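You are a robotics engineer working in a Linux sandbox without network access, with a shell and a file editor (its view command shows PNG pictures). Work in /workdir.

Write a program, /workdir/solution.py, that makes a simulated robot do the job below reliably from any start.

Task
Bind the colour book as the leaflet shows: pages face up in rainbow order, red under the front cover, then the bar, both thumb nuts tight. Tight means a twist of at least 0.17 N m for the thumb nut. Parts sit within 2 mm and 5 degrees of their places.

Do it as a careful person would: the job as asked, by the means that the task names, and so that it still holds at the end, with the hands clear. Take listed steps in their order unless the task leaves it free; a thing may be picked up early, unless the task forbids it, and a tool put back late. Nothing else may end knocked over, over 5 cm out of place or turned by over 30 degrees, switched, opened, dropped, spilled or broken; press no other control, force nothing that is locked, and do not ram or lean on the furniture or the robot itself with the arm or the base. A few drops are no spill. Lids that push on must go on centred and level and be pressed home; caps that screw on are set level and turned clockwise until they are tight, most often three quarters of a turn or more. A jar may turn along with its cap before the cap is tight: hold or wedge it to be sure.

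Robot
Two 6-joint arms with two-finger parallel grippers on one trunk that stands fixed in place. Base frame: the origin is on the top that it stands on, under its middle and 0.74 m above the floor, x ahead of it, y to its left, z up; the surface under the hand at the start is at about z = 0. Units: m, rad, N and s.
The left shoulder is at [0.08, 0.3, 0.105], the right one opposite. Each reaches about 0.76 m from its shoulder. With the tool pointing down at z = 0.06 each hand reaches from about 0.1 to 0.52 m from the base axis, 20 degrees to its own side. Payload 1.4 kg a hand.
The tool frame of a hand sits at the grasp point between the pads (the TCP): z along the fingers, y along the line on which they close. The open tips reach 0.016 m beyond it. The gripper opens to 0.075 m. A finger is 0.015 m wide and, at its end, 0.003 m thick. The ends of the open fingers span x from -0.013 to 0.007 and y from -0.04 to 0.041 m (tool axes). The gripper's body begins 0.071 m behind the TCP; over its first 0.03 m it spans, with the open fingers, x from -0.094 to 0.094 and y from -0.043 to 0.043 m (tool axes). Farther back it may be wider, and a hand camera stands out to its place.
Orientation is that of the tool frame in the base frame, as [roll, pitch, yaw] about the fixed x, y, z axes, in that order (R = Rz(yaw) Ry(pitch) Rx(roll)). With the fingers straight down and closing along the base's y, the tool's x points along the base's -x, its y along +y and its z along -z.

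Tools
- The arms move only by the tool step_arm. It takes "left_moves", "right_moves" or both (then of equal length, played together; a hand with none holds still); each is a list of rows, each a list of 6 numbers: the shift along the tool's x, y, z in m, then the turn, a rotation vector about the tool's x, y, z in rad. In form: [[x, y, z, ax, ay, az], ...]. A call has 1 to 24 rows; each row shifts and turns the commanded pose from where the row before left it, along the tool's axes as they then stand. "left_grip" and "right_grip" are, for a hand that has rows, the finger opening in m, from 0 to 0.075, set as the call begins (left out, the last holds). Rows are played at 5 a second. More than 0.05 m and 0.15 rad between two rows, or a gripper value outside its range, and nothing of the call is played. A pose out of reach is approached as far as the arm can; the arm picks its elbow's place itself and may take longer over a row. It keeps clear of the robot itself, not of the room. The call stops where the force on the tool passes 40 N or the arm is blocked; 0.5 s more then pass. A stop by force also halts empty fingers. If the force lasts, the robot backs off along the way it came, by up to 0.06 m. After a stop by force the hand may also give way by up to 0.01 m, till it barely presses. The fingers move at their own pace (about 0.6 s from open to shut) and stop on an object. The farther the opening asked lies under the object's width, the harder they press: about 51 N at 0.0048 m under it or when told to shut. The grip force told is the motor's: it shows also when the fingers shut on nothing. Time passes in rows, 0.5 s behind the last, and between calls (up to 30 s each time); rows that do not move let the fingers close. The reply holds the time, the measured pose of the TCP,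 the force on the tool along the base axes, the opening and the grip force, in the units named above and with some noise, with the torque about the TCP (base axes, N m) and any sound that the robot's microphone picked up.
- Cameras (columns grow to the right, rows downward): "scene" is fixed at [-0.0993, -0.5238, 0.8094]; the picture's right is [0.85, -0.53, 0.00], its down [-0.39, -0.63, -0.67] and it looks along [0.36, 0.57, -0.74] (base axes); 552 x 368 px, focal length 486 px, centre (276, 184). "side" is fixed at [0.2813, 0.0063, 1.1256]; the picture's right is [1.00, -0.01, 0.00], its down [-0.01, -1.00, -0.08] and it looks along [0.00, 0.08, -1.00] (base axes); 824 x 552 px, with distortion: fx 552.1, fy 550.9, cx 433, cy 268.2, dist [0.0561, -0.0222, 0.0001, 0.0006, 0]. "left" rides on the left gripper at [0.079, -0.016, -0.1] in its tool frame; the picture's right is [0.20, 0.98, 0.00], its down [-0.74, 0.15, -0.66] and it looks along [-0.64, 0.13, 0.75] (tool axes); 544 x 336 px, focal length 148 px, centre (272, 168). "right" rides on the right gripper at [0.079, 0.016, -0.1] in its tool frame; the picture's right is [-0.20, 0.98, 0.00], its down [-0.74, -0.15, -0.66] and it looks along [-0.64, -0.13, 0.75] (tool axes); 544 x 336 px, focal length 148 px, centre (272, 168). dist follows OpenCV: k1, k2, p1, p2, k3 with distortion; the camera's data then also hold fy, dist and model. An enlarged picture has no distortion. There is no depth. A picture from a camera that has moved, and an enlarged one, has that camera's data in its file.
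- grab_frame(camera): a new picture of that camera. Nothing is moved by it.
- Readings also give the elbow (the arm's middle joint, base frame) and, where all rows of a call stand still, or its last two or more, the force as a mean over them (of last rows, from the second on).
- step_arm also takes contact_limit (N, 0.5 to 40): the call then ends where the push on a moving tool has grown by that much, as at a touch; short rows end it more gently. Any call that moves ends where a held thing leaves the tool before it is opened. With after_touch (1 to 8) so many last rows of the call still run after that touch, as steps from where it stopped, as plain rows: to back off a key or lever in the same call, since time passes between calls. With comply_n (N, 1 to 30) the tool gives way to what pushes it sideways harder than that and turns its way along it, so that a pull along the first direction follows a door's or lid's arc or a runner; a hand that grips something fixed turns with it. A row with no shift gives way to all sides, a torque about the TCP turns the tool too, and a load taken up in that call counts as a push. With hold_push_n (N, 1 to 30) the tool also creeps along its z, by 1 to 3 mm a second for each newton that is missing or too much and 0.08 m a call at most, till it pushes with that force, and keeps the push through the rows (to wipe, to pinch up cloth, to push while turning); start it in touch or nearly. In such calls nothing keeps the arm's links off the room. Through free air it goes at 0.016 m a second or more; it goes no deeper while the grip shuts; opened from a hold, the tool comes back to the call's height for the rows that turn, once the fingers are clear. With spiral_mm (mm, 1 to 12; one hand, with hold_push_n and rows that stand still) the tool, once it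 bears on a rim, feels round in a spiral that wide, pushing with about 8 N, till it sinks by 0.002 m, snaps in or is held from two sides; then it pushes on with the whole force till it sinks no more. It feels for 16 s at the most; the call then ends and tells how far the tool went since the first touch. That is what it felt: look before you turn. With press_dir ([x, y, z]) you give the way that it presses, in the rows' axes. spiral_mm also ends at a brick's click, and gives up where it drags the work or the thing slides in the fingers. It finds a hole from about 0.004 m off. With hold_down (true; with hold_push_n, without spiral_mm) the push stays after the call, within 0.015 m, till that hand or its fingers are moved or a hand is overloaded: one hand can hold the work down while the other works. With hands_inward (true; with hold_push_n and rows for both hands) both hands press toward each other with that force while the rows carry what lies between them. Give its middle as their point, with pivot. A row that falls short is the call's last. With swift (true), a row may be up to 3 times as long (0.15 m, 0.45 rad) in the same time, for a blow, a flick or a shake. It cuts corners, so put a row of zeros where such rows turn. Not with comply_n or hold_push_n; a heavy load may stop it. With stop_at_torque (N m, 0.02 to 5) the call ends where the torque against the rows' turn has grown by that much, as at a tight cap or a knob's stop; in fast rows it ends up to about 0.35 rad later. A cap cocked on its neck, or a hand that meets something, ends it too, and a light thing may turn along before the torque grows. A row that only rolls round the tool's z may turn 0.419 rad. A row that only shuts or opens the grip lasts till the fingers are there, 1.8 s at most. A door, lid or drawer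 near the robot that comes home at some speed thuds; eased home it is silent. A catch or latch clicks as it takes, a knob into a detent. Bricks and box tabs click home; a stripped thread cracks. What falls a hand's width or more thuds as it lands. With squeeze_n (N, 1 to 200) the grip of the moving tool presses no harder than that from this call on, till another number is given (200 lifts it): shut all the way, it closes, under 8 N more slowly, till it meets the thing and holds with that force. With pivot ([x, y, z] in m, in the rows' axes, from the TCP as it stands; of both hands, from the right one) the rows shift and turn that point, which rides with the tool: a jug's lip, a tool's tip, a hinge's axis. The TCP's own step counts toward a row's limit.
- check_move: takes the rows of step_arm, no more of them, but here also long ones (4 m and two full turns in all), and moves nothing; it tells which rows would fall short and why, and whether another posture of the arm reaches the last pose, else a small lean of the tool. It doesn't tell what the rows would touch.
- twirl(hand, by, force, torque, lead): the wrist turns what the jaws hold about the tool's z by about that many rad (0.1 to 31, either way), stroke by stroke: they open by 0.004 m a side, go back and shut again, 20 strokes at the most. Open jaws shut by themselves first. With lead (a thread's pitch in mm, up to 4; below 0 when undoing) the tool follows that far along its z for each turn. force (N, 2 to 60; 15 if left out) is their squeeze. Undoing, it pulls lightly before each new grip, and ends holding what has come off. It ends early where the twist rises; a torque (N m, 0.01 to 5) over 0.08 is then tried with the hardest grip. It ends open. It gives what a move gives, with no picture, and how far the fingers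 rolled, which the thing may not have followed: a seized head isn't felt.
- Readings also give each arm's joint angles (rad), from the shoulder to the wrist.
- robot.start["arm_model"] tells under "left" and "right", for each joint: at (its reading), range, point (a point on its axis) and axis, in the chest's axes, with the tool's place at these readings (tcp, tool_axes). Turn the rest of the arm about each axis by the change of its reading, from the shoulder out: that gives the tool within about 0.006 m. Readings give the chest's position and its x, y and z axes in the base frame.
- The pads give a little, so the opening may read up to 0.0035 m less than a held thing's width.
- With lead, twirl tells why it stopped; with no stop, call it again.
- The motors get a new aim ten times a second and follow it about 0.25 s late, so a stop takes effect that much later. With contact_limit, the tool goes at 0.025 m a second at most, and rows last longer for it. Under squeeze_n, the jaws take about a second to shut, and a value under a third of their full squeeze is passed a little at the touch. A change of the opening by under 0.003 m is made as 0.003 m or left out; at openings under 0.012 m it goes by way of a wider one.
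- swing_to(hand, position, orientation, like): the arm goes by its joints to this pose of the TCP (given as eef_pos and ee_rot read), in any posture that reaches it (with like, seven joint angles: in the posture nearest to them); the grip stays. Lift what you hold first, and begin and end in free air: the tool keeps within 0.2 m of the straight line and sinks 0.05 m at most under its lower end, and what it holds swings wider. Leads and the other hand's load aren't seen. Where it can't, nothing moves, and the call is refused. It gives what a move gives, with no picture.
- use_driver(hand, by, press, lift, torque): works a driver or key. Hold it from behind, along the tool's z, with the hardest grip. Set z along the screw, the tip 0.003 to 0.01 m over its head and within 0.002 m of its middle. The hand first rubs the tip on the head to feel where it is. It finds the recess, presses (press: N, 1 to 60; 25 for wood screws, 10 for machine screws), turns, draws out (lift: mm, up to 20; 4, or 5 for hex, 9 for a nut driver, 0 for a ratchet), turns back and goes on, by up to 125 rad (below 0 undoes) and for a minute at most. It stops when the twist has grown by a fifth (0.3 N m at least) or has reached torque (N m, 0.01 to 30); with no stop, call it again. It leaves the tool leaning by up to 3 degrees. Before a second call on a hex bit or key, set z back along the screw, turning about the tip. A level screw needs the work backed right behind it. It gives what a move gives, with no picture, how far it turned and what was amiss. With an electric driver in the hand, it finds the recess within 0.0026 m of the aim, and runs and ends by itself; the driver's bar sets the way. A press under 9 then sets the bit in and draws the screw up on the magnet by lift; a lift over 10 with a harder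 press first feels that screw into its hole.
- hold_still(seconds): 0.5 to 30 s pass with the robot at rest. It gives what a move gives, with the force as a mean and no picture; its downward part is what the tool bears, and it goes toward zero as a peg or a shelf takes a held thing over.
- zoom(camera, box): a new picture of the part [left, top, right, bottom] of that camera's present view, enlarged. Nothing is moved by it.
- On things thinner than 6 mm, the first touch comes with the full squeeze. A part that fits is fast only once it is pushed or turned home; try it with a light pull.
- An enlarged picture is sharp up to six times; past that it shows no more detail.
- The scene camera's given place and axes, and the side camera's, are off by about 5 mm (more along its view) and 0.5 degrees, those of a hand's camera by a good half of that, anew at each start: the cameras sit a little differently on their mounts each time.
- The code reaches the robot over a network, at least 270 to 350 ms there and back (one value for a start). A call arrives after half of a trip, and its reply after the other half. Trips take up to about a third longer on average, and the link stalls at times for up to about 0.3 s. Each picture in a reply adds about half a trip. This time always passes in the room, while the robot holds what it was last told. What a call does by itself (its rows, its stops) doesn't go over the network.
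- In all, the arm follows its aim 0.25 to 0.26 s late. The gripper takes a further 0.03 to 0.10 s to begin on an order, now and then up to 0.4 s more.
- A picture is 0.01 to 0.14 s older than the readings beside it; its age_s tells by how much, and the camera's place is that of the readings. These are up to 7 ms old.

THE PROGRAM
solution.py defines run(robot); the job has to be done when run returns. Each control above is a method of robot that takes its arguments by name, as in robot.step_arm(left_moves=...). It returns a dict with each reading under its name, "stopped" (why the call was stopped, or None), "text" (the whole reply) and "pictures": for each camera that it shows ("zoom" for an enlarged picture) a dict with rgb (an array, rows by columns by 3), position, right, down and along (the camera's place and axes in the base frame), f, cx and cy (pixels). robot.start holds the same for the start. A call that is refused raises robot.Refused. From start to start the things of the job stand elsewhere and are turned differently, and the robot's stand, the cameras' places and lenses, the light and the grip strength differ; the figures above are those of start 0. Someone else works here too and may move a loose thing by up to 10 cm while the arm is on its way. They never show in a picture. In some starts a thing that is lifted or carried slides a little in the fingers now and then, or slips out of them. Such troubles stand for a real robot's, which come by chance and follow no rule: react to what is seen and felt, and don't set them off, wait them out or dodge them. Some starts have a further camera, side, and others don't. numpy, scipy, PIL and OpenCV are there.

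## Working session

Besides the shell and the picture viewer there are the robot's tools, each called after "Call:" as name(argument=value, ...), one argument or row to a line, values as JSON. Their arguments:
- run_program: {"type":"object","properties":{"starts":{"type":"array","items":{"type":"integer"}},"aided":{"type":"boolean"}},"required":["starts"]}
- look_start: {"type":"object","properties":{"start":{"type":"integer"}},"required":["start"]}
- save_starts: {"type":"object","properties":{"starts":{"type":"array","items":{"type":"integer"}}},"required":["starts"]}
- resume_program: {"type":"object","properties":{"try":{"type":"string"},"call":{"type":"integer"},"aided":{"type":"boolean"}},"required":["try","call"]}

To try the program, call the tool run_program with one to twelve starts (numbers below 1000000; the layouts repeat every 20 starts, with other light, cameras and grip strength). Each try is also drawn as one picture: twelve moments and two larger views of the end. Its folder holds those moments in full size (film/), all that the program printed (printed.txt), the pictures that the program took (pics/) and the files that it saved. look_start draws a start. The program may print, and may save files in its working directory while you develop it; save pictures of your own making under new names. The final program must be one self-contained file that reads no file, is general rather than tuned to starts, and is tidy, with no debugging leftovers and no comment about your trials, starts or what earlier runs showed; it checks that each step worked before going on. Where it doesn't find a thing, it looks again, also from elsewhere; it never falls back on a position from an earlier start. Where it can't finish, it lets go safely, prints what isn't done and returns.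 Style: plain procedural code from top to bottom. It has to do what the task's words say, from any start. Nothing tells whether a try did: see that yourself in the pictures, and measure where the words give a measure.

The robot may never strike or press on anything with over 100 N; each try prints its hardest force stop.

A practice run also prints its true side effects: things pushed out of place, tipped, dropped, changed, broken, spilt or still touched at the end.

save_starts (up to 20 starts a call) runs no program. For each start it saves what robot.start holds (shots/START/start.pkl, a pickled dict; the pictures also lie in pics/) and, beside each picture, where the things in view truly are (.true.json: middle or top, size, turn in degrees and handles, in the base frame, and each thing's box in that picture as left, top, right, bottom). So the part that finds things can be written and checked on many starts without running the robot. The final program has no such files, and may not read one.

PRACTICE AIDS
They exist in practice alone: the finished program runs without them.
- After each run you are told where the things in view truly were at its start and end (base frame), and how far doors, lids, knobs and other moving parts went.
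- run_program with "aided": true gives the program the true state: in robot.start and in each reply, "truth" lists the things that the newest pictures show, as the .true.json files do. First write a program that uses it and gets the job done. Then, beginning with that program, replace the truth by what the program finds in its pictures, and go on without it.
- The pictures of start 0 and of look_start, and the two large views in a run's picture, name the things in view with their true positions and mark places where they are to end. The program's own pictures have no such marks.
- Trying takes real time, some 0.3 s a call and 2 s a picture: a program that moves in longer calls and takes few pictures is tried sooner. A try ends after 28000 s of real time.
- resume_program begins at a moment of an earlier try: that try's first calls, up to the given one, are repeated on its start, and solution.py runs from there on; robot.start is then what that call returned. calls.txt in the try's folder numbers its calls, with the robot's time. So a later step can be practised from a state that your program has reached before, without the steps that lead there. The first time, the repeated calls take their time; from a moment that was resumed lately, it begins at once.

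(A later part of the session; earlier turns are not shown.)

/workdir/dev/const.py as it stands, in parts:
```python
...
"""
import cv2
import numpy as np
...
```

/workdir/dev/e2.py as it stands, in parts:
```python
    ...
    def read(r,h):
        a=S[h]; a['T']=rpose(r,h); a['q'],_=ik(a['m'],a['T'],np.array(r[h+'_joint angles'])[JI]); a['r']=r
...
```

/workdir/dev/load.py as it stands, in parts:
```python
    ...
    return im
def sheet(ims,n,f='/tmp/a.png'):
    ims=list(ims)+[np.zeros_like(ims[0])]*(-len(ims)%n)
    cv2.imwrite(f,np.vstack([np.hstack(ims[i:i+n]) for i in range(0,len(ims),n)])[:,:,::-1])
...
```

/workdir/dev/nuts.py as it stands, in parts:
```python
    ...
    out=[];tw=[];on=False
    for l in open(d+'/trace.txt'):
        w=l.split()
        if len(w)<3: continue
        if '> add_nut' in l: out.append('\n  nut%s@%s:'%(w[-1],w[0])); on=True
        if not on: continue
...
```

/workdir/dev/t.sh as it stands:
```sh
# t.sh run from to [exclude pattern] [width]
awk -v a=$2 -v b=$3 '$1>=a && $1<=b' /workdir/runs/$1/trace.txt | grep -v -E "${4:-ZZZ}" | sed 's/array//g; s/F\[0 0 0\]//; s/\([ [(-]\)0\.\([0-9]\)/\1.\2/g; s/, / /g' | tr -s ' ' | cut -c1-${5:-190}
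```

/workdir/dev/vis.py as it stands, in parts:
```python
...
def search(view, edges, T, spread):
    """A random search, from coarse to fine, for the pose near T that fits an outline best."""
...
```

```bash
cd /workdir; sh dev/t.sh 026_start24 1200 1262 "scan" 175 | sed 's/measure v\([0-9]*\) .* = fit/fit/; s/measure_posts .* = posts/posts/'
```

```text
1200 1572 travel L (321.9 -9.9 71.8 y93.5 t4.4) (336.9 -9.0 63.8 y93.5 t4.4) = True [-1. -.7 -1.2 -1.2 6.2 1.9]
1201 1572 fit[page (335.9 -12.7 54.4 y-86.6 t0.5) s[.97 .97 .99 .99] h0.24 hs0.83 c(5 .86 .68)] 
1201 1572 check_load L = v1201 (2.2 -.2 -8.3 y-.1 t4.3) w53.0 z [51.1 51.4] 
1201 1572 posts[(353.1 -12.0 5.8 y-86.7 t0.0) [.92 .44] n[49 13]] 
1201 1572 < sight_posts = True 
1201 1572 > slide_on L 
1202 1574 move L (353.2 -9.2 62.4 y93.5 t4.3) = True (([-.3 -0. -.5 3. 1.7 -.2]) ([-10.9 11.3 -3.7]))
1202 1574 > pass_rim L (353.1 -12.0 5.6 y-86.7 t0.0) 0 2
1203 1574 posts[(353.0 -12.4 5.6 y-86.7 t0.0) [.82 .0] n[21 0]] 
1203 1574 tip_through_hole = (353.0 -12.4 5.6 y-86.7 t0.0) M [-.3 .2 2.6 -.2 .2 2.3]
1205 1577 posts[(351.9 -12.6 5.6 y-86.7 t0.0) [.78 .0] n[21 0]] 
1205 1577 tip_through_hole = (351.9 -12.6 5.6 y-86.7 t0.0) M [-.3 .2 2.5 -.1 .2 2.4]
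1207 1579 posts[(352.0 -12.6 5.6 y-86.7 t0.0) [.87 .0] n[21 0]] 
1207 1579 tip_through_hole = (352.0 -12.6 5.6 y-86.7 t0.0) M [-.3 .2 2.5 -.1 .2 2.4]
1209 1581 posts[(352.0 -12.5 5.6 y-86.7 t0.0) [.77 .0] n[20 0]] 
1209 1581 tip_through_hole = (352.0 -12.5 5.6 y-86.7 t0.0) M [-.1 -0. 2.4 .1 -0. 2.5]
1211 1583 posts[(352.2 -12.3 5.6 y-86.7 t0.0) [.86 .0] n[20 0]] 
1211 1583 tip_through_hole = (352.2 -12.3 5.6 y-86.7 t0.0) M [-.1 -0. 2.5 0. -0. 2.4]
1213 1586 posts[(352.0 -12.5 5.6 y-86.7 t0.0) [.91 .0] n[20 0]] 
1213 1586 tip_through_hole = (352.0 -12.5 5.6 y-86.7 t0.0) M [-.1 -.1 2.4 .1 -.1 2.4]
1214 1588 lower_shoulder L .0069 = True z [43.1 41.4] F[-7.9 7.9 -1.9]
1215 1588 fit[page (351.0 -11.5 45.9 y-86.7 t1.5) s[.97 .99 .99 .99] h0.21 hs0.79 c(5 .87 .75)] 
1215 1588 check_load L = v1215 (2.1 -.3 -8.3 y-.2 t4.3) w53.0 z [43.4 41.7] 
1215 1588 < pass_rim = (352.0 -12.5 5.6 y-86.7 t0.0) 
1216 1591 move L (351.1 -8.7 50.9 y93.6 t4.3) = True (([ .4 .5 -1.6 .8 1.4 .5]) ([ 8.8 -10.2 2.7]))
1216 1591 > pass_rim L (350.9 -11.5 5.6 y-86.7 t0.0) .0110 6
1217 1591 fit[page (351.4 -11.1 41.5 y-86.6 t0.8) s[.97 .99 .99 .99] h0.21 hs0.72 c(5 .85 .70)] 
1217 1591 check_load L = v1217 (2.1 -.3 -8.3 y-.2 t3.4) w53.0 z [37.8 39.1] 
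1217 1591 posts[(352.3 -11.8 5.8 y-86.6 t0.0) [.86 .49] n[48 36]] 
1217 1591 tips_in_holes = (352.3 -11.8 5.6 y-86.6 t0.0) M [ -.9 .7 -10.8 -.9 .7 -9.5]
1219 1593 fit[page (350.9 -11.5 41.6 y-86.7 t0.9) s[.97 .99 .99 .99] h0.19 hs0.72 c(5 .85 .69)] 
1219 1593 check_load L = v1219 (2.1 -.3 -8.3 y-.2 t3.4) w53.0 z [37.9 39.3] 
1219 1593 posts[(351.9 -12.2 5.7 y-86.6 t0.0) [.87 .43] n[46 34]] 
1219 1593 tips_in_holes = (351.9 -12.2 5.6 y-86.6 t0.0) M [ -.9 .7 -10.8 -1.1 .7 -9.3]
1221 1595 fit[page (351.2 -11.2 41.6 y-86.6 t0.9) s[.97 .99 .99 .99] h0.21 hs0.78 c(4 .85 .74)] 
1221 1595 check_load L = v1221 (2.1 -.3 -8.2 y-.2 t3.4) w53.0 z [37.9 39.3] 
1221 1595 posts[(352.1 -12.0 5.7 y-86.5 t0.0) [.85 .36] n[46 34]] 
1221 1595 tips_in_holes = (352.1 -12.0 5.6 y-86.5 t0.0) M [ -.9 .7 -10.8 -1.1 .7 -9.3]
1223 1598 fit[page (351.2 -11.3 41.7 y-86.6 t0.9) s[.97 .99 .99 .99] h0.21 hs0.72 c(6 .87 .67)] 
1223 1598 check_load L = v1223 (2.2 -.3 -8.3 y-.2 t3.4) w53.0 z [38. 39.5] 
1223 1598 posts[(352.1 -12.1 5.7 y-86.6 t0.0) [.85 .27] n[46 34]] 
1223 1598 tips_in_holes = None 
1223 1598 < pass_rim = None 
1223 1598 < slide_on = False 
1223 1598 > back_off L red page
1224 1600 move L (351.4 -8.5 80.0 y93.6 t4.3) = True (([ .5 -.4 .7 -1.8 -1.2 -.8]) ([-9.9 8.9 -4.9]))
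1224 1600 < back_off = None 
1224 1600 > sight_posts L 
1225 1603 travel L (322.8 -11.1 71.8 y93.6 t3.4) (337.8 -10.2 63.8 y93.6 t3.4) = True [ .2 .3 -0. -.9 2.7 2.9]
1226 1603 fit[page (338.2 -12.3 57.1 y-86.5 t1.0) s[.92 .97 .99 .99] h0.32 hs0.39 c(6 .87 .71)] 
1226 1603 check_load L = v1226 (1.8 -.0 -6.7 y-.2 t4.4) w53.0 z [54.8 53.2] 
1226 1603 posts[(352.2 -12.1 5.8 y-86.8 t0.0) [.83 .76] n[24 13]] 
1226 1603 < sight_posts = True 
1226 1603 > slide_on L 
1227 1606 move L (352.1 -9.8 60.9 y93.4 t4.4) = True (([-1. -.3 .7 -1.3 1.4 -.6]) ([-9.4 8.7 -3.8]))
1227 1606 > pass_rim L (352.2 -12.1 5.6 y-86.8 t0.0) 0 2
1228 1606 posts[(352.6 -11.8 5.6 y-86.8 t0.0) [.79 .0] n[18 0]] 
1228 1606 tip_through_hole = (352.6 -11.8 5.6 y-86.8 t0.0) M [-1.9 -.8 3.2 -2. -.8 3.3]
1230 1608 posts[(352.3 -12.2 5.6 y-86.8 t0.0) [.77 .0] n[16 0]] 
1230 1608 tip_through_hole = (352.3 -12.2 5.6 y-86.8 t0.0) M [-1.6 -1.1 3.2 -1.6 -1.1 3.9]
1232 1610 posts[(352.4 -12.4 5.6 y-86.8 t0.0) [.82 .0] n[17 0]] 
1232 1610 tip_through_hole = (352.4 -12.4 5.6 y-86.8 t0.0) M [-.8 -.4 3.7 -.8 -.4 3.9]
1234 1612 posts[(352.3 -12.2 5.6 y-86.8 t0.0) [.81 .0] n[18 0]] 
1234 1612 tip_through_hole = (352.3 -12.2 5.6 y-86.8 t0.0) M [.2 .4 3.5 .3 .4 3.2]
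1236 1615 posts[(353.1 -12.1 5.6 y-86.8 t0.0) [.8 .0] n[16 0]] 
1236 1615 tip_through_hole = (353.1 -12.1 5.6 y-86.8 t0.0) M [.2 .4 3.9 .3 .4 3.5]
1238 1617 posts[(352.4 -12.2 5.6 y-86.8 t0.0) [.9 .0] n[13 0]] 
1238 1617 tip_through_hole = (352.4 -12.2 5.6 y-86.8 t0.0) M [ .7 -.3 3.4 .8 -.3 3.1]
1240 1619 posts[(353.0 -11.9 5.6 y-86.8 t0.0) [.91 .0] n[13 0]] 
1240 1619 tip_through_hole = (353.0 -11.9 5.6 y-86.8 t0.0) M [ .6 -.2 3.6 .7 -.2 3.4]
1242 1621 posts[(353.2 -12.3 5.6 y-86.8 t0.0) [.9 .0] n[13 0]] 
1242 1621 tip_through_hole = (353.2 -12.3 5.6 y-86.8 t0.0) M [ .7 -.3 3.4 .8 -.3 3.4]
1244 1624 posts[(352.7 -12.2 5.6 y-86.8 t0.0) [.83 .0] n[13 0]] 
1244 1624 tip_through_hole = (352.7 -12.2 5.6 y-86.8 t0.0) M [ .7 -.2 3.5 .7 -.2 3.3]
1245 1626 lower_shoulder L .0080 = True z [45.5 43.9] F[-6. 6.2 -.5]
1246 1626 fit[page (353.1 -11.7 46.1 y-86.8 t0.4) s[.97 .99 .99 .99] h0.29 hs0.77 c(5 .86 .69)] 
1246 1626 check_load L = v1246 (2.1 -.3 -8.3 y-.2 t3.4) w53.0 z [43.3 43.3] 
1246 1626 < pass_rim = (352.7 -12.2 5.6 y-86.8 t0.0) 
1247 1629 move L (353.3 -9.0 51.0 y93.5 t3.4) = True (([-.6 .2 1.8 -.2 -3.6 -.1]) ([-1.1 1. 2.9]))
1247 1629 > pass_rim L (353.1 -11.7 5.6 y-86.8 t0.0) .0110 6
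1248 1629 fit[page (352.4 -11.5 44.6 y-86.8 t0.2) s[.94 .99 .99 .99] h0.22 hs0.69 c(5 .85 .71)] 
1248 1629 check_load L = v1248 (2.1 -.3 -8.3 y-.2 t3.4) w53.0 z [41.7 41.7] 
1248 1629 posts[(353.0 -12.0 5.7 y-86.6 t0.0) [.81 .45] n[40 28]] 
1248 1629 tips_in_holes = (353.0 -11.9 5.6 y-86.6 t0.0) M [-.4 .4 -6.9 -.7 .4 -6.9]
1250 1631 fit[page (353.5 -12.1 44.2 y-86.8 t0.6) s[.93 .99 .99 .99] h0.22 hs0.71 c(4 .87 .64)] 
1250 1631 check_load L = v1250 (2.1 -.3 -8.3 y-.2 t3.4) w53.0 z [41.3 41.5] 
1250 1631 posts[(353.9 -12.1 5.7 y-86.6 t0.0) [.74 .4] n[42 30]] 
1250 1631 tips_in_holes = (353.9 -12.1 5.6 y-86.6 t0.0) M [-.2 -.1 -7.3 -.5 -.1 -7.2]
1252 1633 fit[page (352.5 -12.6 42.7 y-86.8 t0.2) s[.97 .99 .99 .99] h0.18 hs0.66 c(6 .88 .65)] 
1252 1633 check_load L = v1252 (2.1 -.3 -8.3 y-.2 t3.4) w53.0 z [39.6 39.8] 
1252 1633 posts[(352.9 -12.7 5.7 y-86.4 t0.0) [.71 .56] n[44 32]] 
1252 1633 tips_in_holes = (352.9 -12.6 5.6 y-86.4 t0.0) M [-.1 -0. -9. -.8 -.1 -8.8]
1254 1636 fit[page (352.0 -13.2 43.0 y-86.3 t0.3) s[.97 .99 .99 .99] h0.19 hs0.68 c(4 .86 .67)] 
1254 1636 check_load L = v1254 (2.2 -.3 -8.3 y-.2 t3.4) w53.0 z [39.8 40.2] 
1254 1636 posts[(352.8 -13.1 5.7 y-86.4 t0.0) [.81 .64] n[44 32]] 
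1254 1636 tips_in_holes = (352.8 -13.1 5.6 y-86.4 t0.0) M [-.9 -.1 -8.8 -.7 -.1 -8.4]
1256 1638 fit[page (352.7 -13.1 43.3 y-86.3 t0.3) s[.97 .99 .99 .99] h0.21 hs0.69 c(5 .87 .67)] 
1256 1638 check_load L = v1256 (2.1 -.3 -8.3 y-.2 t3.4) w53.0 z [40. 40.5] 
1256 1638 posts[(353.2 -12.7 5.7 y-86.7 t0.0) [.78 .41] n[44 32]] 
1256 1638 tips_in_holes = (353.2 -12.7 5.6 y-86.7 t0.0) M [-.8 -.3 -8.6 -.1 -.2 -8.1]
1258 1640 fit[page (352.8 -12.9 43.0 y-86.4 t0.2) s[.94 .99 .99 .99] h0.21 hs0.71 c(4 .85 .68)] 
1258 1640 check_load L = v1258 (2.1 -.3 -8.3 y-.2 t3.4) w53.0 z [39.9 40.2] 
1258 1640 posts[(352.9 -12.5 5.7 y-86.6 t0.0) [.75 .28] n[44 32]] 
1258 1640 tips_in_holes = None 
1258 1640 < pass_rim = None 
1258 1640 < slide_on = False 
1258 1640 > back_off L red page
1259 1643 move L (353.0 -10.2 80.0 y93.8 t3.6) = True (([-.2 -.6 .5 -1.8 2.1 -.4]) ([-10.9 12.5 -5.3]))
1259 1643 < back_off = None 
1259 1643 > sight_posts L 
1260 1645 travel L (321.9 -11.2 71.8 y93.4 t3.4) (336.9 -10.3 63.8 y93.4 t3.4) = True [-0. -.6 -.3 -.3 -.6 -1.1]
1261 1645 fit[page (336.7 -13.7 55.4 y-86.8 t0.0) s[.97 .97 .99 .99] h0.23 hs0.84 c(5 .85 .72)] 
1261 1645 check_load L = v1261 (2.1 -.3 -8.3 y-.2 t3.4) w53.0 z [52.4 52.4] 
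1261 1645 posts[(352.9 -13.0 6.0 y-86.6 t0.1) [.88 .78] n[45 14]] 
1261 1645 < sight_posts = True 
1261 1645 > slide_on L 
1262 1648 move L (353.1 -10.3 62.5 y93.6 t3.4) = True (([-.6 1. -1.1 -.1 2.3 0. ]) ([-8.8 8. -3.6]))
1262 1648 > pass_rim L (352.9 -13.0 5.6 y-86.6 t0.0) 0 2
```

```bash
cd /workdir; cat > dev/lows.py <<'E'
import sys,re,glob,numpy as np
import matplotlib; matplotlib.use('Agg'); import matplotlib.pyplot as plt
runs=sorted(glob.glob(f'/workdir/runs/{sys.argv[1]}*'))
fig,ax=plt.subplots(4,len(runs),figsize=(1.55*len(runs),6.6),squeeze=False)
for j,d in enumerate(runs):
    M=None;pend=None
    for l in open(d+'/trace.txt'):
        w=l.split()
        if len(w)<3: continue
        if '> add_nut' in l: break
        if '> pass_rim' in l: bz=float(w[7])
        if w[2] in('tip_through_hole','tips_in_holes') and ' M ' in l:
            M=np.array(l.split('M [')[1].strip(' ]\n').split(),float).reshape(2,3); L=w[2]=='tips_in_holes'; b=np.array([float(w[4][1:]),float(w[5]),float(w[6])])
        elif w[2]=='lower_shoulder' and M is not None: pend=M; M=None
        elif w[2]=='check_load' and pend is not None and ' z [' in l:
            z=np.array(l.split(' z [')[1].split(']')[0].split(),float); rim=b[2]+43-11*L
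            r=b[:2]+[18,0]-[80,300]; R=np.hypot(*r); sl=(105-rim)/R
            for i in (0,1):
                m=pend[i,:2]-r/R*sl*(pend[i,2]+11*L)
                ok=z.max()-rim<-2
                ax[2*L+i,j].plot(*m.clip(-1.9,1.9),'g.' if ok else 'rx' if z[i]>z[1-i]-0.4 else 'y+',ms=5)
            pend=None
    ax[0,j].set_title(d[-2:])
for a in ax.ravel(): a.set_xlim(-2,2); a.set_ylim(-2,2); a.set_xticks([-1,0,1]); a.set_yticks([-1,0,1]); a.grid(); a.tick_params(labelsize=5)
plt.tight_layout(pad=.2); plt.savefig('/tmp/a.png',dpi=95)
E
python3 dev/lows.py 026
```

```text
Traceback (most recent call last):
  File "/workdir/dev/lows.py", line 2, in <module>
    import matplotlib; matplotlib.use('Agg'); import matplotlib.pyplot as plt
    ^^^^^^^^^^^^^^^^^
ModuleNotFoundError: No module named 'matplotlib'
```

View /tmp/a.png

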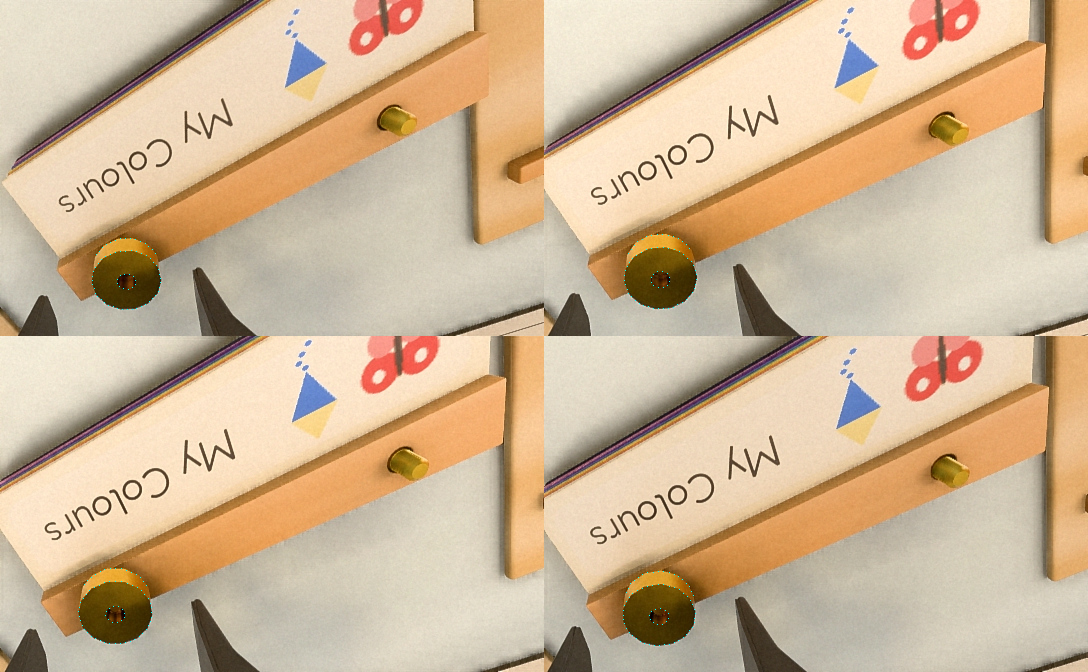

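```bash
cd /workdir; python3 - <<'E'
s=open('dev/lows.py').read()
s=s.replace("import matplotlib; matplotlib.use('Agg'); import matplotlib.pyplot as plt","import cv2")
s=s.replace("fig,ax=plt.subplots(4,len(runs),figsize=(1.55*len(runs),6.6),squeeze=False)","S=124; im=np.full((4*S,S*len(runs),3),255,np.uint8); im[::S]=0; im[:,::S]=0; im[S//2::S]=200; im[:,S//2::S]=200")
s=s.replace("ax[2*L+i,j].plot(*m.clip(-1.9,1.9),'g.' if ok else 'rx' if z[i]>z[1-i]-0.4 else 'y+',ms=5)","u=m.clip(-1.4,1.4)*S/3; cv2.circle(im,(int(j*S+S/2+u[0]),int((2*L+i)*S+S/2-u[1])),2,(0,170,0) if ok else (0,0,255) if z[i]>z[1-i]-0.4 else (255,120,0),-1)")
s=s.replace("ax[0,j].set_title(d[-2:])","cv2.putText(im,d[-2:],(j*S+3,14),0,.45,(0,0,0))")
s=s[:s.index("for a in ax")]+"cv2.imwrite('/tmp/a.png',im)\n"
open('dev/lows.py','w').write(s)
E
python3 dev/lows.py 026
```

```text
(no output)
```

View /tmp/a.png

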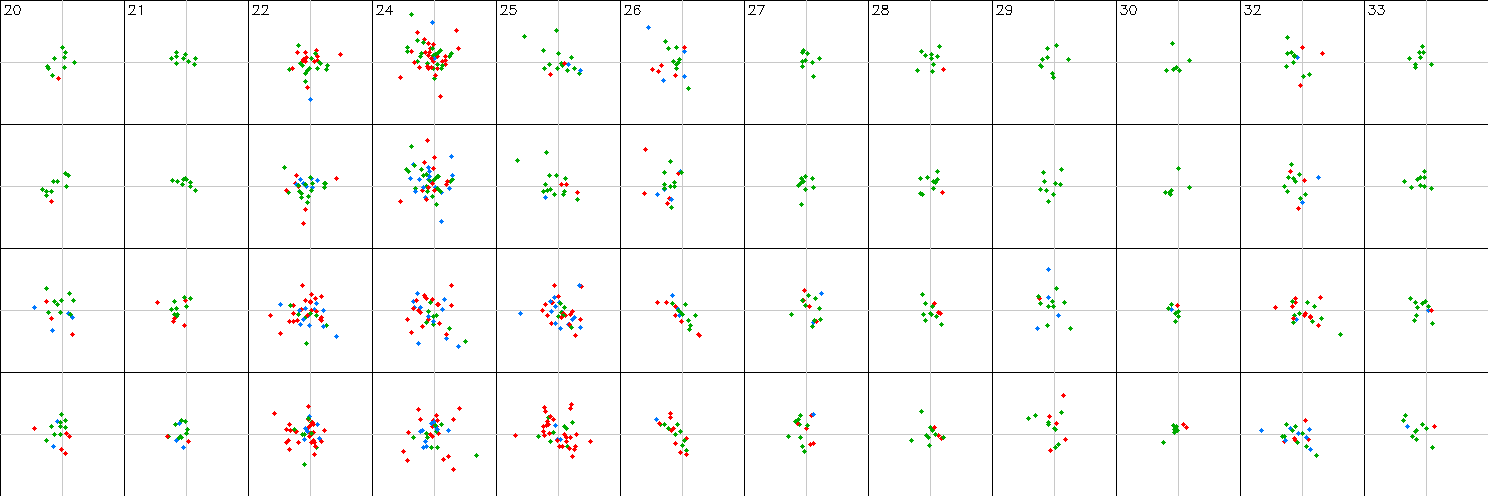

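```bash
cd /workdir; cat > dev/lows2.py <<'E'
import sys,re,glob,numpy as np
np.set_printoptions(precision=1,suppress=True,floatmode='fixed',sign=' ')
d='/workdir/runs/'+sys.argv[1]; a,b_=int(sys.argv[2]),int(sys.argv[3]); M=pend=None
for l in open(d+'/trace.txt'):
    w=l.split()
    if len(w)<3 or not a<=int(w[0])<=b_: continue
    if '> add_nut' in l: break
    if '> add_layer' in l: print(w[6:])
    if w[2]=='measure': m=re.search(r'= fit\[.*?\(([-\d.]+) ([-\d.]+) ([-\d.]+) y([-\d.]+)',l); P=np.array(m.groups(),float); bar='fit[bar' in l
    if w[2]=='measure_posts': f=l.split(') [')[-1].split(' n')[0]
    if w[2] in('tip_through_hole','tips_in_holes') and ' M ' in l:
        M=np.array(l.split('M [')[1].strip(' ]\n').split(),float).reshape(2,3); L=w[2]=='tips_in_holes'; b=np.array([float(w[4][1:]),float(w[5]),float(w[6])])
    elif w[2]=='lower_shoulder' and M is not None: pend=M; M=None; F=l.split('F[')[1].strip(); z1=l.split(' z [')[1].split(']')[0]; old=held
    elif w[2]=='check_load' and ' z [' in l:
        held=np.array([v.strip('(yt)') for v in w[6:11]],float)
        if pend is not None:
            z=np.array(l.split(' z [')[1].split(']')[0].split(),float); rim=b[2]+43-11*L
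            print(w[0],'TL'[L],'bz%.1f'%b[2],f,'M',pend.mean(0)[:2],pend[:,2]+11*L,'->',z-rim,'dxy',P[:2]-b[:2]-pend.mean(0)[:2]-[18*bar,0],'dheld',(held-old)[[0,1,2,4]],'OK' if z.max()-rim<-2 else '')
        pend=None
E
python3 dev/lows2.py 026_start22 0 810 | tr -s ' ' | sed 's/\[ /[/g'
```

```text
['pink', 'page']
140 T bz5.0 0.68, 0.0] M [0.2 -0.2] [3.4 3.6] -> [0.3 -0.3] dxy [-0.7 0.4] dheld [0.0 -0.1 0.0 0.0] 
159 T bz5.2 0.81, 0.0] M [-0.1 0.0] [0.6 0.7] -> [-1.0 -1.5] dxy [-0.4 0.6] dheld [0.1 0.0 0.0 0.0] 
184 T bz4.5 0.64, 0.0] M [0.0 -0.3] [2.6 2.9] -> [1.1 1.5] dxy [0.5 -0.5] dheld [0.1 0.0 0.0 -0.3] 
207 T bz5.5 0.73, 0.0] M [-0.2 0.2] [2.1 2.5] -> [-3.2 -4.0] dxy [-0.6 0.6] dheld [0.0 0.0 0.0 0.0] OK
221 L bz5.5 0.94, 0.44] M [0.2 -0.5] [1.1 2.5] -> [0.2 1.3] dxy [-0.0 -0.2] dheld [0.0 0.0 0.1 0.0] 
234 L bz6.4 0.93, 0.91] M [0.0 -0.2] [2.0 3.7] -> [-2.2 -1.8] dxy [-0.5 0.5] dheld [0.0 0.0 0.0 0.1] 
245 L bz5.1 0.87, 0.58] M [0.2 -0.3] [1.3 2.6] -> [1.0 2.1] dxy [-0.1 0.1] dheld [0.0 0.0 0.0 0.0] 
264 L bz6.6 0.91, 0.75] M [0.3 -0.2] [1.8 3.1] -> [-1.6 -1.1] dxy [-0.6 0.1] dheld [0.0 0.1 -0.1 0.0] 
282 T bz5.8 0.62, 0.0] M [0.5 -0.3] [3.5 3.7] -> [-1.9 -2.7] dxy [-0.6 0.3] dheld [-0.1 0.0 0.0 -0.1] 
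297 T bz4.5 0.73, 0.0] M [0.1 -0.1] [1.1 0.9] -> [-2.0 -3.0] dxy [-0.4 0.7] dheld [0.0 0.0 0.0 0.0] 
312 T bz3.1 0.67, 0.0] M [0.0 -0.1] [3.1 3.4] -> [2.6 2.7] dxy [-0.6 0.0] dheld [0.0 -0.1 0.0 -0.1] 
319 T bz5.0 0.79, 0.0] M [-0.1 -0.1] [1.2 1.6] -> [0.4 0.6] dxy [0.5 0.1] dheld [0.0 0.0 0.0 0.0] 
348 T bz5.4 0.77, 0.0] M [0.2 -0.3] [3.1 3.4] -> [-3.0 -3.9] dxy [-0.8 0.4] dheld [0.0 -0.1 0.0 -0.1] OK
358 L bz5.4 0.96, 0.61] M [0.2 0.1] [0.5 1.6] -> [-3.2 -3.3] dxy [-1.1 1.2] dheld [0.0 0.0 -0.1 0.0] OK
['purple', 'page']
411 T bz5.4 0.79, 0.0] M [0.7 -0.4] [3.1 3.7] -> [-3.0 -3.6] dxy [0.1 0.9] dheld [0.0 -0.1 0.0 -0.2] OK
421 L bz5.4 0.95, 0.5] M [0.2 0.2] [0.7 1.3] -> [0.5 0.5] dxy [0.6 0.5] dheld [0.0 0.0 0.0 0.0] 
426 L bz5.8 0.89, 0.51] M [0.1 0.1] [0.7 0.9] -> [0.2 0.1] dxy [0.0 -0.1] dheld [0.0 0.0 0.0 0.0] 
439 L bz5.9 0.86, 0.78] M [0.3 -0.4] [1.4 2.0] -> [-1.9 -2.2] dxy [-0.7 0.7] dheld [0.0 0.1 -0.1 0.0] 
468 L bz4.6 0.9, 0.46] M [0.1 0.4] [1.7 2.2] -> [1.0 1.2] dxy [-0.4 0.0] dheld [0.0 0.0 0.0 0.0] 
481 L bz5.4 0.88, 0.44] M [-0.2 -0.5] [1.8 2.4] -> [0.8 1.1] dxy [0.4 0.5] dheld [0.0 0.0 -0.2 -0.3] 
496 L bz6.2 0.92, 0.81] M [0.6 -0.8] [1.4 2.6] -> [-0.7 0.1] dxy [-0.2 0.7] dheld [0.0 -0.1 -0.1 0.0] 
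526 T bz6.2 0.76, 0.0] M [-0.2 -0.5] [3.2 3.5] -> [-4.7 -5.7] dxy [-1.0 0.5] dheld [0.0 -0.1 0.1 -0.1] OK
544 L bz6.2 0.81, 0.8] M [0.2 -0.5] [2.8 4.1] -> [-2.6 -2.7] dxy [-0.9 0.4] dheld [0.0 0.0 0.0 0.1] OK
['blue', 'page']
602 T bz6.2 0.83, 0.0] M [0.1 -0.8] [1.9 2.4] -> [0.0 0.1] dxy [-0.6 -0.4] dheld [0.0 -0.1 0.1 0.0] 
617 T bz6.3 0.86, 0.0] M [-0.3 -0.3] [1.4 1.9] -> [-0.7 -0.8] dxy [-0.7 0.4] dheld [0.0 0.1 0.0 0.0] 
632 T bz5.8 0.73, 0.0] M [0.5 -0.2] [3.8 3.9] -> [0.1 -0.7] dxy [-0.2 0.4] dheld [0.0 0.0 0.0 -0.1] 
641 T bz5.8 0.78, 0.0] M [0.5 -0.2] [4.1 4.2] -> [-2.7 -4.2] dxy [-0.8 0.4] dheld [0.0 -0.1 0.0 0.0] OK
653 L bz5.8 0.82, 0.65] M [0.1 -0.6] [2.1 3.4] -> [-2.2 -1.8] dxy [-0.9 0.5] dheld [0.0 0.0 0.0 0.0] 
675 T bz4.5 0.75, 0.0] M [0.2 -0.6] [3.3 3.3] -> [-2.2 -2.9] dxy [-0.5 0.9] dheld [0.0 -0.1 0.1 -0.3] OK
727 T bz4.5 0.77, 0.0] M [0.2 -1.1] [2.0 2.9] -> [0.9 1.5] dxy [-0.5 0.1] dheld [0.0 0.0 0.0 0.0] 
746 T bz5.5 0.86, 0.0] M [0.1 -0.1] [2.1 2.5] -> [0.3 -0.1] dxy [-0.2 0.5] dheld [0.0 0.0 0.1 0.0] 
757 T bz5.7 0.77, 0.0] M [0.2 -0.5] [3.0 3.3] -> [-3.1 -4.3] dxy [-1.2 1.3] dheld [0.0 -0.1 0.1 0.0] OK
786 T bz5.7 0.87, 0.0] M [0.2 -0.5] [3.5 3.8] -> [-3.2 -4.2] dxy [-0.9 0.4] dheld [0.0 -0.1 0.0 0.0] OK
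796 L bz5.7 0.85, 0.61] M [0.1 -0.2] [0.6 2.0] -> [-1.8 -1.2] dxy [-0.3 0.6] dheld [0.0 0.0 -0.1 0.0] 
805 L bz4.9 0.89, 0.43] M [-0.2 -0.3] [1.8 3.4] -> [-2.3 -2.0] dxy [-0.9 0.8] dheld [0.1 0.0 0.1 0.0] 
['green', 'page']
```

```bash
cd /workdir; for s in 20 21 22 24 25 26 27 28 29 30 32 33; do python3 dev/lows2.py 026_start$s 0 9999 | python3 -c "
import sys,re,numpy as np
o={'T':[],'L':[]}
for l in sys.stdin:
    m=re.search(r' ([TL]) bz([\d.]+).*-> \[(.*?)\]',l)
    if m: z=np.array(m[3].split(),float); o[m[1]].append(z.max())
print($s,'T',np.histogram(o['T'],[-9,-6,-5,-4,-3,-2,-1,0,1,2,9])[0],'L',np.histogram(o['L'],[-9,-6,-5,-4,-3,-2,-1,0,1,2,9])[0],end=' ')
"; grep "calibrate L" runs/026_start$s/trace.txt | tail -1 | sed 's/.*(\([0-9]*\), \[/\1: /; s/,//g' | cut -d' ' -f1-13; done; python3 dev/lows2.py 026_start25 500 1100 | tr -s ' ' | sed 's/\[ /[/g' | head -24;  python3 dev/lows2.py 026_start24 366 700 | tr -s ' ' | sed 's/\[ /[/g' | head -20
```

```text
20 T [0 1 2 6 0 0 1 0 0 0] L [0 0 1 6 2 1 1 2 3 0] 21: 10 17 1 14 5 35 -3 -1 0 -2 -3 -2
21 T [0 0 7 1 1 0 0 0 0 0] L [0 1 3 3 2 0 2 3 0 0] 25: 8 14 4 15 8 -5 -3 -1 0 -1 -4 -2
22 T [0 0 2 6 7 3 3 6 2 1] L [ 0  0  2  3  3  9  4 12  7  1] 19: -1 -1 -23 -57 -25 -2 -3 0 -1 -2 -3 -1
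24 T [ 1  4  4  7  8  6 11  8  5  1] L [ 1  0  1  5  2  3  7 16  2  1] 19: 2 2 -8 -34 -3 15 -3 -1 -1 -2 -4 -2
25 T [1 1 3 4 4 1 2 0 1 0] L [0 0 1 4 3 8 9 7 7 0] 22: 9 6 7 40 11 -20 -4 -2 0 -1 -3 -1
26 T [0 0 2 5 2 4 0 2 2 1] L [0 0 1 2 6 1 4 4 0 1] 15: 8 2 -14 -41 12 -11 -3 -1 0 -1 -3 -1
27 T [0 0 2 5 2 0 0 0 0 0] L [0 0 0 7 2 1 1 2 2 0] 21: 6 6 -1 -20 0 -1 -3 -1 0 -2 -3 -1
28 T [0 0 5 4 0 0 0 1 0 0] L [0 0 3 4 2 0 0 3 0 0] 25: 7 9 -9 -28 14 39 -3 0 0 -1 -4 -2
29 T [0 3 4 2 0 0 0 0 0 0] L [0 0 6 3 0 0 2 2 1 0] 16: 0 21 10 0 6 7 -4 -1 0 -2 -3 -2
30 T [0 2 2 2 0 0 0 0 0 0] L [0 0 6 0 0 0 0 2 0 0] 24: 1 20 5 19 -11 -43 -3 -1 0 -1 -4 -1
32 T [0 3 3 1 2 2 0 2 1 0] L [0 0 2 2 5 1 3 6 2 0] 21: -6 5 -14 -46 -43 -28 -3 0 -1 -1 -2 -2
33 T [0 0 1 7 1 0 0 0 0 0] L [0 0 1 4 4 1 0 1 0 0] 25: 6 11 -7 -16 2 4 -4 -1 0 -2 -3 -1
['red', 'page']
549 T bz6.0 0.92, 0.0] M [0.8 -0.6] [3.1 2.6] -> [-3.9 -3.8] dxy [-1.0 1.5] dheld [-0.5 -0.3 -0.9 -0.8] OK
567 L bz6.0 0.91, 0.87] M [0.5 -0.6] [3.9 3.9] -> [-0.7 -1.3] dxy [-0.6 1.4] dheld [-0.7 0.0 0.2 0.0] 
584 L bz5.5 0.86, 0.62] M [0.3 -0.3] [3.9 4.2] -> [-1.6 -2.2] dxy [-1.3 1.5] dheld [-0.2 -0.2 0.1 0.8] 
599 L bz4.4 0.83, 0.68] M [0.3 -0.4] [2.5 2.2] -> [1.6 1.2] dxy [-0.3 0.4] dheld [0.0 0.0 0.0 0.0] 
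624 L bz5.5 0.85, 0.92] M [0.6 0.4] [1.3 1.7] -> [-0.1 0.0] dxy [0.0 -0.4] dheld [0.4 -0.1 -0.1 -0.1] 
637 L bz5.5 0.84, 0.88] M [-0.8 -0.3] [1.8 2.2] -> [1.2 1.9] dxy [0.1 1.5] dheld [-0.9 0.0 0.3 0.1] 
664 L bz6.8 0.62, 0.87] M [0.8 -0.3] [0.6 1.0] -> [-1.2 -1.2] dxy [-0.9 -0.2] dheld [0.3 0.0 -0.2 0.0] 
677 T bz6.0 0.97, 0.0] M [0.1 -0.3] [2.1 3.4] -> [-4.3 -4.2] dxy [-0.1 1.9] dheld [-0.3 -0.1 0.0 0.2] OK
697 L bz6.0 0.85, 0.92] M [0.1 -0.5] [1.5 1.7] -> [0.6 0.9] dxy [0.6 0.2] dheld [-0.1 0.0 0.0 0.0] 
718 L bz6.6 0.82, 0.97] M [-0.1 0.5] [0.8 1.2] -> [-0.7 -0.8] dxy [-0.2 0.6] dheld [0.4 0.1 -0.1 -0.1] 
737 L bz6.1 0.83, 0.92] M [0.5 -0.7] [0.7 1.4] -> [-0.6 -0.3] dxy [-0.1 -0.0] dheld [0.0 0.0 0.0 0.0] 
758 L bz5.9 0.87, 0.89] M [0.6 0.4] [1.7 2.6] -> [-1.1 -0.7] dxy [-0.3 -1.0] dheld [0.6 0.1 -0.3 -0.1] 
773 L bz5.4 0.83, 0.86] M [-0.1 -0.3] [1.4 2.1] -> [-1.2 -0.9] dxy [-0.2 1.8] dheld [-0.7 -0.1 0.3 0.2] 
800 L bz4.8 0.86, 0.86] M [0.3 -0.6] [2.3 3.7] -> [-2.6 -1.8] dxy [-0.8 1.4] dheld [-0.6 -0.1 0.3 0.4] 
813 T bz3.6 0.91, 0.0] M [0.5 -0.3] [2.5 3.2] -> [1.2 1.3] dxy [-0.3 -0.6] dheld [0.9 0.1 -0.3 -0.3] 
832 T bz4.5 0.94, 0.0] M [-0.1 -0.3] [1.3 0.9] -> [-3.2 -4.4] dxy [-1.6 1.5] dheld [-0.2 0.0 0.1 0.1] OK
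850 L bz4.5 0.92, 0.83] M [0.3 -0.2] [0.6 2.7] -> [-5.3 -4.2] dxy [-1.1 1.8] dheld [-0.1 0.0 0.0 0.2] OK
['front', 'cover']
907 T bz4.5 0.98, 0.0] M [-0.7 0.4] [2.2 2.0] -> [-4.1 -5.4] dxy [-1.1 0.2] dheld [0.0 0.0 0.0 0.0] OK
915 L bz4.5 0.78, 0.58] M [-0.1 0.0] [1.4 1.7] -> [-0.8 -0.9] dxy [-0.8 0.4] dheld [0.1 0.0 0.0 0.0] 
934 L bz4.0 0.82, 0.69] M [-0.1 -0.1] [1.9 2.2] -> [1.3 1.3] dxy [-0.3 0.5] dheld [0.1 0.0 0.0 -0.2] 
939 L bz4.9 0.77, 0.85] M [0.2 -0.3] [1.0 0.9] -> [0.6 0.6] dxy [-0.2 0.0] dheld [0.0 0.0 0.0 0.0] 
962 L bz5.3 0.8, 0.76] M [0.6 -0.2] [1.4 1.5] -> [-1.2 -1.4] dxy [-0.2 0.3] dheld [0.0 0.0 0.0 0.0] 
['green', 'page']
380 T bz6.1 0.72, 0.0] M [0.3 -0.2] [3.6 3.5] -> [-4.3 -6.0] dxy [-0.1 0.7] dheld [-0.1 -0.1 0.0 0.0] OK
402 L bz6.1 0.8, 0.54] M [0.1 -0.3] [1.3 2.1] -> [-0.6 -0.1] dxy [-0.9 -0.3] dheld [0.0 0.0 0.0 -0.1] 
419 L bz6.0 0.81, 0.48] M [-0.3 -0.2] [1.2 2.0] -> [-2.0 -1.8] dxy [-0.3 0.3] dheld [0.0 0.0 -0.1 0.0] 
435 T bz4.8 0.77, 0.0] M [0.4 -0.3] [2.4 2.5] -> [-0.4 -0.7] dxy [-0.4 0.1] dheld [-0.1 -0.1 0.0 0.0] 
452 T bz4.5 0.81, 0.0] M [-0.1 0.3] [2.4 2.1] -> [-2.0 -3.1] dxy [0.1 0.2] dheld [0.0 0.0 0.1 0.1] 
479 T bz3.1 0.67, 0.0] M [0.3 0.1] [3.2 3.2] -> [2.4 2.2] dxy [-0.2 0.1] dheld [0.0 -0.1 -0.1 -0.1] 
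490 T bz4.8 0.83, 0.0] M [-0.2 0.2] [1.0 0.9] -> [-2.9 -3.8] dxy [-0.4 0.4] dheld [0.0 0.0 0.1 0.0] OK
531 T bz4.8 0.79, 0.0] M [0.1 -0.1] [2.6 1.8] -> [1.4 0.3] dxy [-0.3 0.2] dheld [-0.1 0.0 0.0 -0.1] 
558 T bz5.7 0.71, 0.0] M [0.1 -0.5] [2.5 2.2] -> [0.2 -0.5] dxy [0.5 0.9] dheld [0.0 0.0 0.0 -0.1] 
581 T bz5.9 0.58, 0.0] M [0.6 0.0] [2.0 1.6] -> [-3.4 -4.8] dxy [-0.8 -0.1] dheld [-0.1 0.0 0.1 0.0] OK
622 T bz5.9 0.72, 0.0] M [0.2 -0.1] [2.9 2.6] -> [-3.6 -5.2] dxy [-1.4 0.3] dheld [-0.1 0.0 0.0 0.0] OK
640 L bz5.9 0.83, 0.64] M [0.1 0.1] [2.2 1.7] -> [0.9 0.2] dxy [-0.9 -0.3] dheld [0.0 0.0 0.0 0.0] 
649 L bz6.5 0.84, 0.44] M [-0.1 0.2] [0.9 0.5] -> [0.2 -0.4] dxy [-0.0 -0.0] dheld [0.0 0.1 0.0 -0.1] 
666 L bz6.6 0.83, 0.59] M [0.1 -0.5] [1.6 1.4] -> [-1.6 -2.7] dxy [-0.3 0.9] dheld [0.0 0.1 0.0 0.0] 
685 L bz5.5 0.81, 0.47] M [0.2 0.0] [2.1 1.5] -> [1.2 0.7] dxy [-0.3 -0.5] dheld [0.0 0.0 0.0 0.0] 
698 L bz6.3 0.81, 0.58] M [-0.3 -0.3] [1.4 1.1] -> [0.4 -0.1] dxy [0.5 -0.4] dheld [0.0 0.1 0.0 -0.1] 
```

```bash
cd /workdir; grep -n -i -E "spiral|wiggle|jiggle|circle|stir" dev/e*.py runs/0{08,09,10,11,12,13,14}_start0/solution.py runs/01[56]_start3/solution.py | cut -c1-170 | head -24
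```

```text
dev/e6.py:3:def wiggle(arm, centre, heading, size, z0, z1, shoulder0, pattern):
dev/e6.py:37:            wiggle(arm, centre, along + heading * DEG, size * MM, depth[k], depth[k + 1], centre[1], pattern)
dev/e7.py:3:def wiggle(arm, centre, headings, size, z0, z1, share):
dev/e7.py:38:            wiggle(arm, centre, along + np.array([90, 0, 45, 135]) * DEG, size * MM, depth[k], depth[k + 1], share)
runs/012_start0/solution.py:1227:def wiggle(arm, centre, heading, size, z0, z1, shoulder0, pattern):
runs/012_start0/solution.py:1261:            wiggle(arm, centre, along + heading * DEG, size * MM, depth[k], depth[k + 1], centre[1], pattern)
runs/013_start0/solution.py:1227:def wiggle(arm, centre, headings, size, z0, z1, share):
runs/013_start0/solution.py:1262:            wiggle(arm, centre, along + np.array([90, 0, 45, 135]) * DEG, size * MM, depth[k], depth[k + 1], share)
runs/014_start0/solution.py:46:WIGGLE = MM * np.array([[0, 6], [0, 6], [4.5, 0], [4, 4], [-4, 4]])
runs/014_start0/solution.py:1109:def wiggle(arm, depth):
runs/014_start0/solution.py:1112:    for x, y in WIGGLE:
runs/014_start0/solution.py:1170:        if not wiggle(arm, mouths_of(arm)[:, 2].mean() - top + THREAD_LENGTH + 0.004) or not check_load(arm):
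runs/014_start0/solution.py:1290:for _n in ('nudge', 'lower_shoulder', 'wiggle'): _wrap(_n, after=_z)
runs/015_start3/solution.py:46:WIGGLE = MM * np.array([[0, 6], [0, 6], [4.5, 0], [4, 4], [-4, 4]])
runs/016_start3/solution.py:46:WIGGLE = MM * np.array([[0, 6], [0, 6], [4.5, 0], [4, 4], [-4, 4]])
```

```bash
cd /workdir; sh dev/t.sh 026_start27 870 1075 "ZZZ" 200 | grep -B2 "clear_of_bar = False" | grep -v -e "^--" -e clear_of | sed 's/measure v\([0-9]*\) .* = fit/fit/' | head -14; echo; sh dev/t.sh 026_start32 989 1047 "scan|travel|measure v10(1[9]|2|3|4)" 220 | sed 's/measure v\([0-9]*\) .* = fit/fit/'
```

```text
 896 1581 fit[nut (348.1 35.8 53.0 y-107.8 t0.6) s[.98 .98] h0.86 hs0.90 c(43 .99 .14)] 
 896 1581 check_load L = v896 (-1.4 -.1 -3.4 y-175.5 t1.2) w22.1 z [41.] 
 974 1769 fit[nut (352.8 35.1 47.7 y-128.3 t0.5) s[.98 .98] h0.06 hs0.87 c(44 .99 .18)] 
 974 1769 check_load L = v974 (-.6 -.1 -4.0 y-172.4 t0.8) w22.6 z [35.7] 
 986 1793 fit[nut (353.7 34.0 48.5 y-115.9 t0.1) s[.96 .98] h0.07 hs0.87 c(45 .99 .19)] 
 986 1793 check_load L = v986 (-.1 -.1 -1.2 y-165.8 t1.0) w23.7 z [36.5] 
 997 1814 fit[nut (353.1 33.1 50.4 y-116.1 t0.7) s[.94 .97] h0.18 hs0.77 c(44 .99 .12)] 
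 997 1814 check_load L = v997 (.0 -.1 -2.8 y176.2 t1.3) w23.4 z [38.4] 
1008 1838 fit[nut (351.8 35.5 41.6 y-117.6 t1.7) s[.93 .98] h0.14 hs0.83 c(46 1.00 .14)] 
1008 1838 check_load L = v1008 (.3 -.1 -.1 y176.5 t1.4) w23.4 z [29.6] 
1020 1864 fit[nut (355.9 34.0 47.9 y-124.0 t0.4) s[.95 .98] h0.10 hs0.82 c(44 .98 .15)] 
1020 1864 check_load L = v1020 (-.7 -.1 -1.0 y175.7 t0.8) w23.4 z [35.9] 
1029 1884 fit[nut (355.5 32.1 50.7 y-125.1 t0.7) s[.91 .95] h0.18 hs0.78 c(44 1.00 .14)] 
1029 1884 check_load L = v1029 (-.6 -.1 -3.8 y167.0 t1.1) w22.4 z [38.7] 

 989 1604 fit[nut (359.5 152.6 49.4 y-113.5 t0.6) s[.93 .98] h0.14 hs0.87 c(43 .98 .26)] 
 989 1604 inspect_nut = [(359.5 152.6 49.4 y-113.5 t0.0) -.0010] 
 989 1604 < screw_down = True 
 989 1604 < add_nut = True 
 989 1604 STATE ('add_nut' 1)
 989 1604 > add_nut [L R] 1
 989 1604 > fetch [L R] second nut L (351.9 56.4 62.5 y-93.9 t0.0)
 989 1604 > relay [L R] second nut L (351.9 56.4 62.5 y-93.9 t0.0)
 990 1608 > pick R second nut (.0 .0 7.7 y154.3 t0.0)
 992 1612 fit[nut (254.0 -139.6 17.9 y14.9 t0.5) s[.97 .97] h0.04 hs0.70 c(53 .95 .28)] 
 993 1615 move R (254.0 -139.6 25.6 y169.2 t0.0) = True (([ 0. -1.2 -0. .8 4.6 4.7]) ([ 0. -1.3 3. ]))
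 995 1619 move R (253.9 -140.8 80.0 y169.5 t0.4) = True (([ 1.9 -.6 1.3 3.1 -4.2 -4.7]) ([-1.2 .1 -4. ]))
 996 1619 fit[nut (254.4 -141.1 75.5 y16.8 t1.1) s[.95 .99] h1.12 hs0.73 c(49 .97 .15)] 
 996 1619 check_load R = v996 (-1.5 .4 -5.8 y27.6 t0.9) w23.1 z [63.5] 
 996 1619 < pick = True 
 996 1619 > set_back R (210.0 60.0 12.0 y0.0 t0.0)
1000 1631 move R (209.3 61.4 80.0 y-27.1 t1.1) = True (([ 1.7 -.7 -3.4 -7.3 -3.5 -3.3]) ([ .3 .3 -4.9]))
1000 1631 < set_back = None 
1000 1631 < relay = True 
1002 1640 > pick L second nut (.0 .0 7.7 y25.7 t0.0)
1005 1650 fit[nut (209.4 58.0 4.0 y0.1 t0.1) s[.08 .15] h-.00 hs0.07 c(59 .03 .75)] 
1005 1650 < pick = False 
1005 1650 > find [L R] second nut
1006 1653 move L (209.2 62.1 80.0 y25.3 t0.5) = True (([-.5 2.5 2. -7.9 -4.8 .1]) ([ .4 -.3 -4.2]))
1008 1658 fit[nut (232.9 57.7 19.5 y-3.6 t2.1) s[.81 .98] h0.28 hs0.99 c(45 .34 1.00)] 
1009 1658 fit[nut (236.2 56.4 12.7 y-.0 t1.4) s[.92 .98] h0.61 hs0.99 c(55 .31 1.00)] 
1009 1658 fit[nut (409.0 163.6 14.5 y-1.0 t2.8) s[.16 .79] h0.13 hs0.50 c(41 .89 .65)] 
1009 1658 fit[nut (393.8 159.1 25.5 y-1.4 t1.7) s[.16 .85] h0.14 hs0.57 c(41 .89 .65)] 
1009 1658 fit[nut (358.3 161.3 13.9 y1.2 t2.1) s[.09 .56] h-.05 hs0.08 c(17 .42 .98)] 
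1009 1658 fit[nut (54.9 -199.3 12.3 y0.0 t1.7) s[.08 .46] h0.86 hs0.98 c(32 .11 .33)] 
1009 1658 < find = True 
1009 1658 > pick L second nut (.0 .0 7.7 y-128.6 t0.0)
1011 1664 fit[nut (236.2 57.1 11.1 y0.3 t1.0) s[.97 .99] h0.25 hs0.69 c(44 .99 .23)] 
1012 1667 move L (236.2 57.1 18.8 y-128.3 t0.0) = True (([-2.6 .6 -2.5 2.1 7.3 1. ]) ([ .9 -1. 3.9]))
1014 1671 STOP step_arm stopped in row 5 (left hand): the held thing left the tool; the commanded pose is now the measured one
1014 1671 move L (234.4 57.2 80.0 y-128.3 t0.3) = False (([-1.1 .2 .1 -5.7 -2.6 -.4]) ([.9 .9 0. ]))
1014 1671 check_load L = None None
1014 1671 > set_back L (236.2 57.1 11.1 y0.3 t0.0)
1016 1674 set_aim L = None 
1016 1674 < set_back = None 
1016 1674 < pick = False 
1016 1674 > pick L second nut (.0 .0 7.7 y-128.6 t0.0)
1018 1676 fit[nut (238.8 64.9 16.6 y-6.6 t2.0) s[.18 .38] h-.07 hs0.36 c(44 .95 .50)] 
1018 1676 < pick = False 
1018 1676 > find [L R] second nut
1019 1679 move L (236.3 56.8 80.0 y-128.2 t0.4) = True (([ .2 -.9 3.5 -8.8 -5.3 1.6]) ([-1.4 .1 -4. ]))
1046 1741 < find = True 
1046 1741 > relay [L R] second nut L (351.9 56.4 62.5 y-93.9 t0.0)
1046 1741 < relay = False 
1046 1741 < fetch = False 
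1046 1741 < add_nut = False 
```

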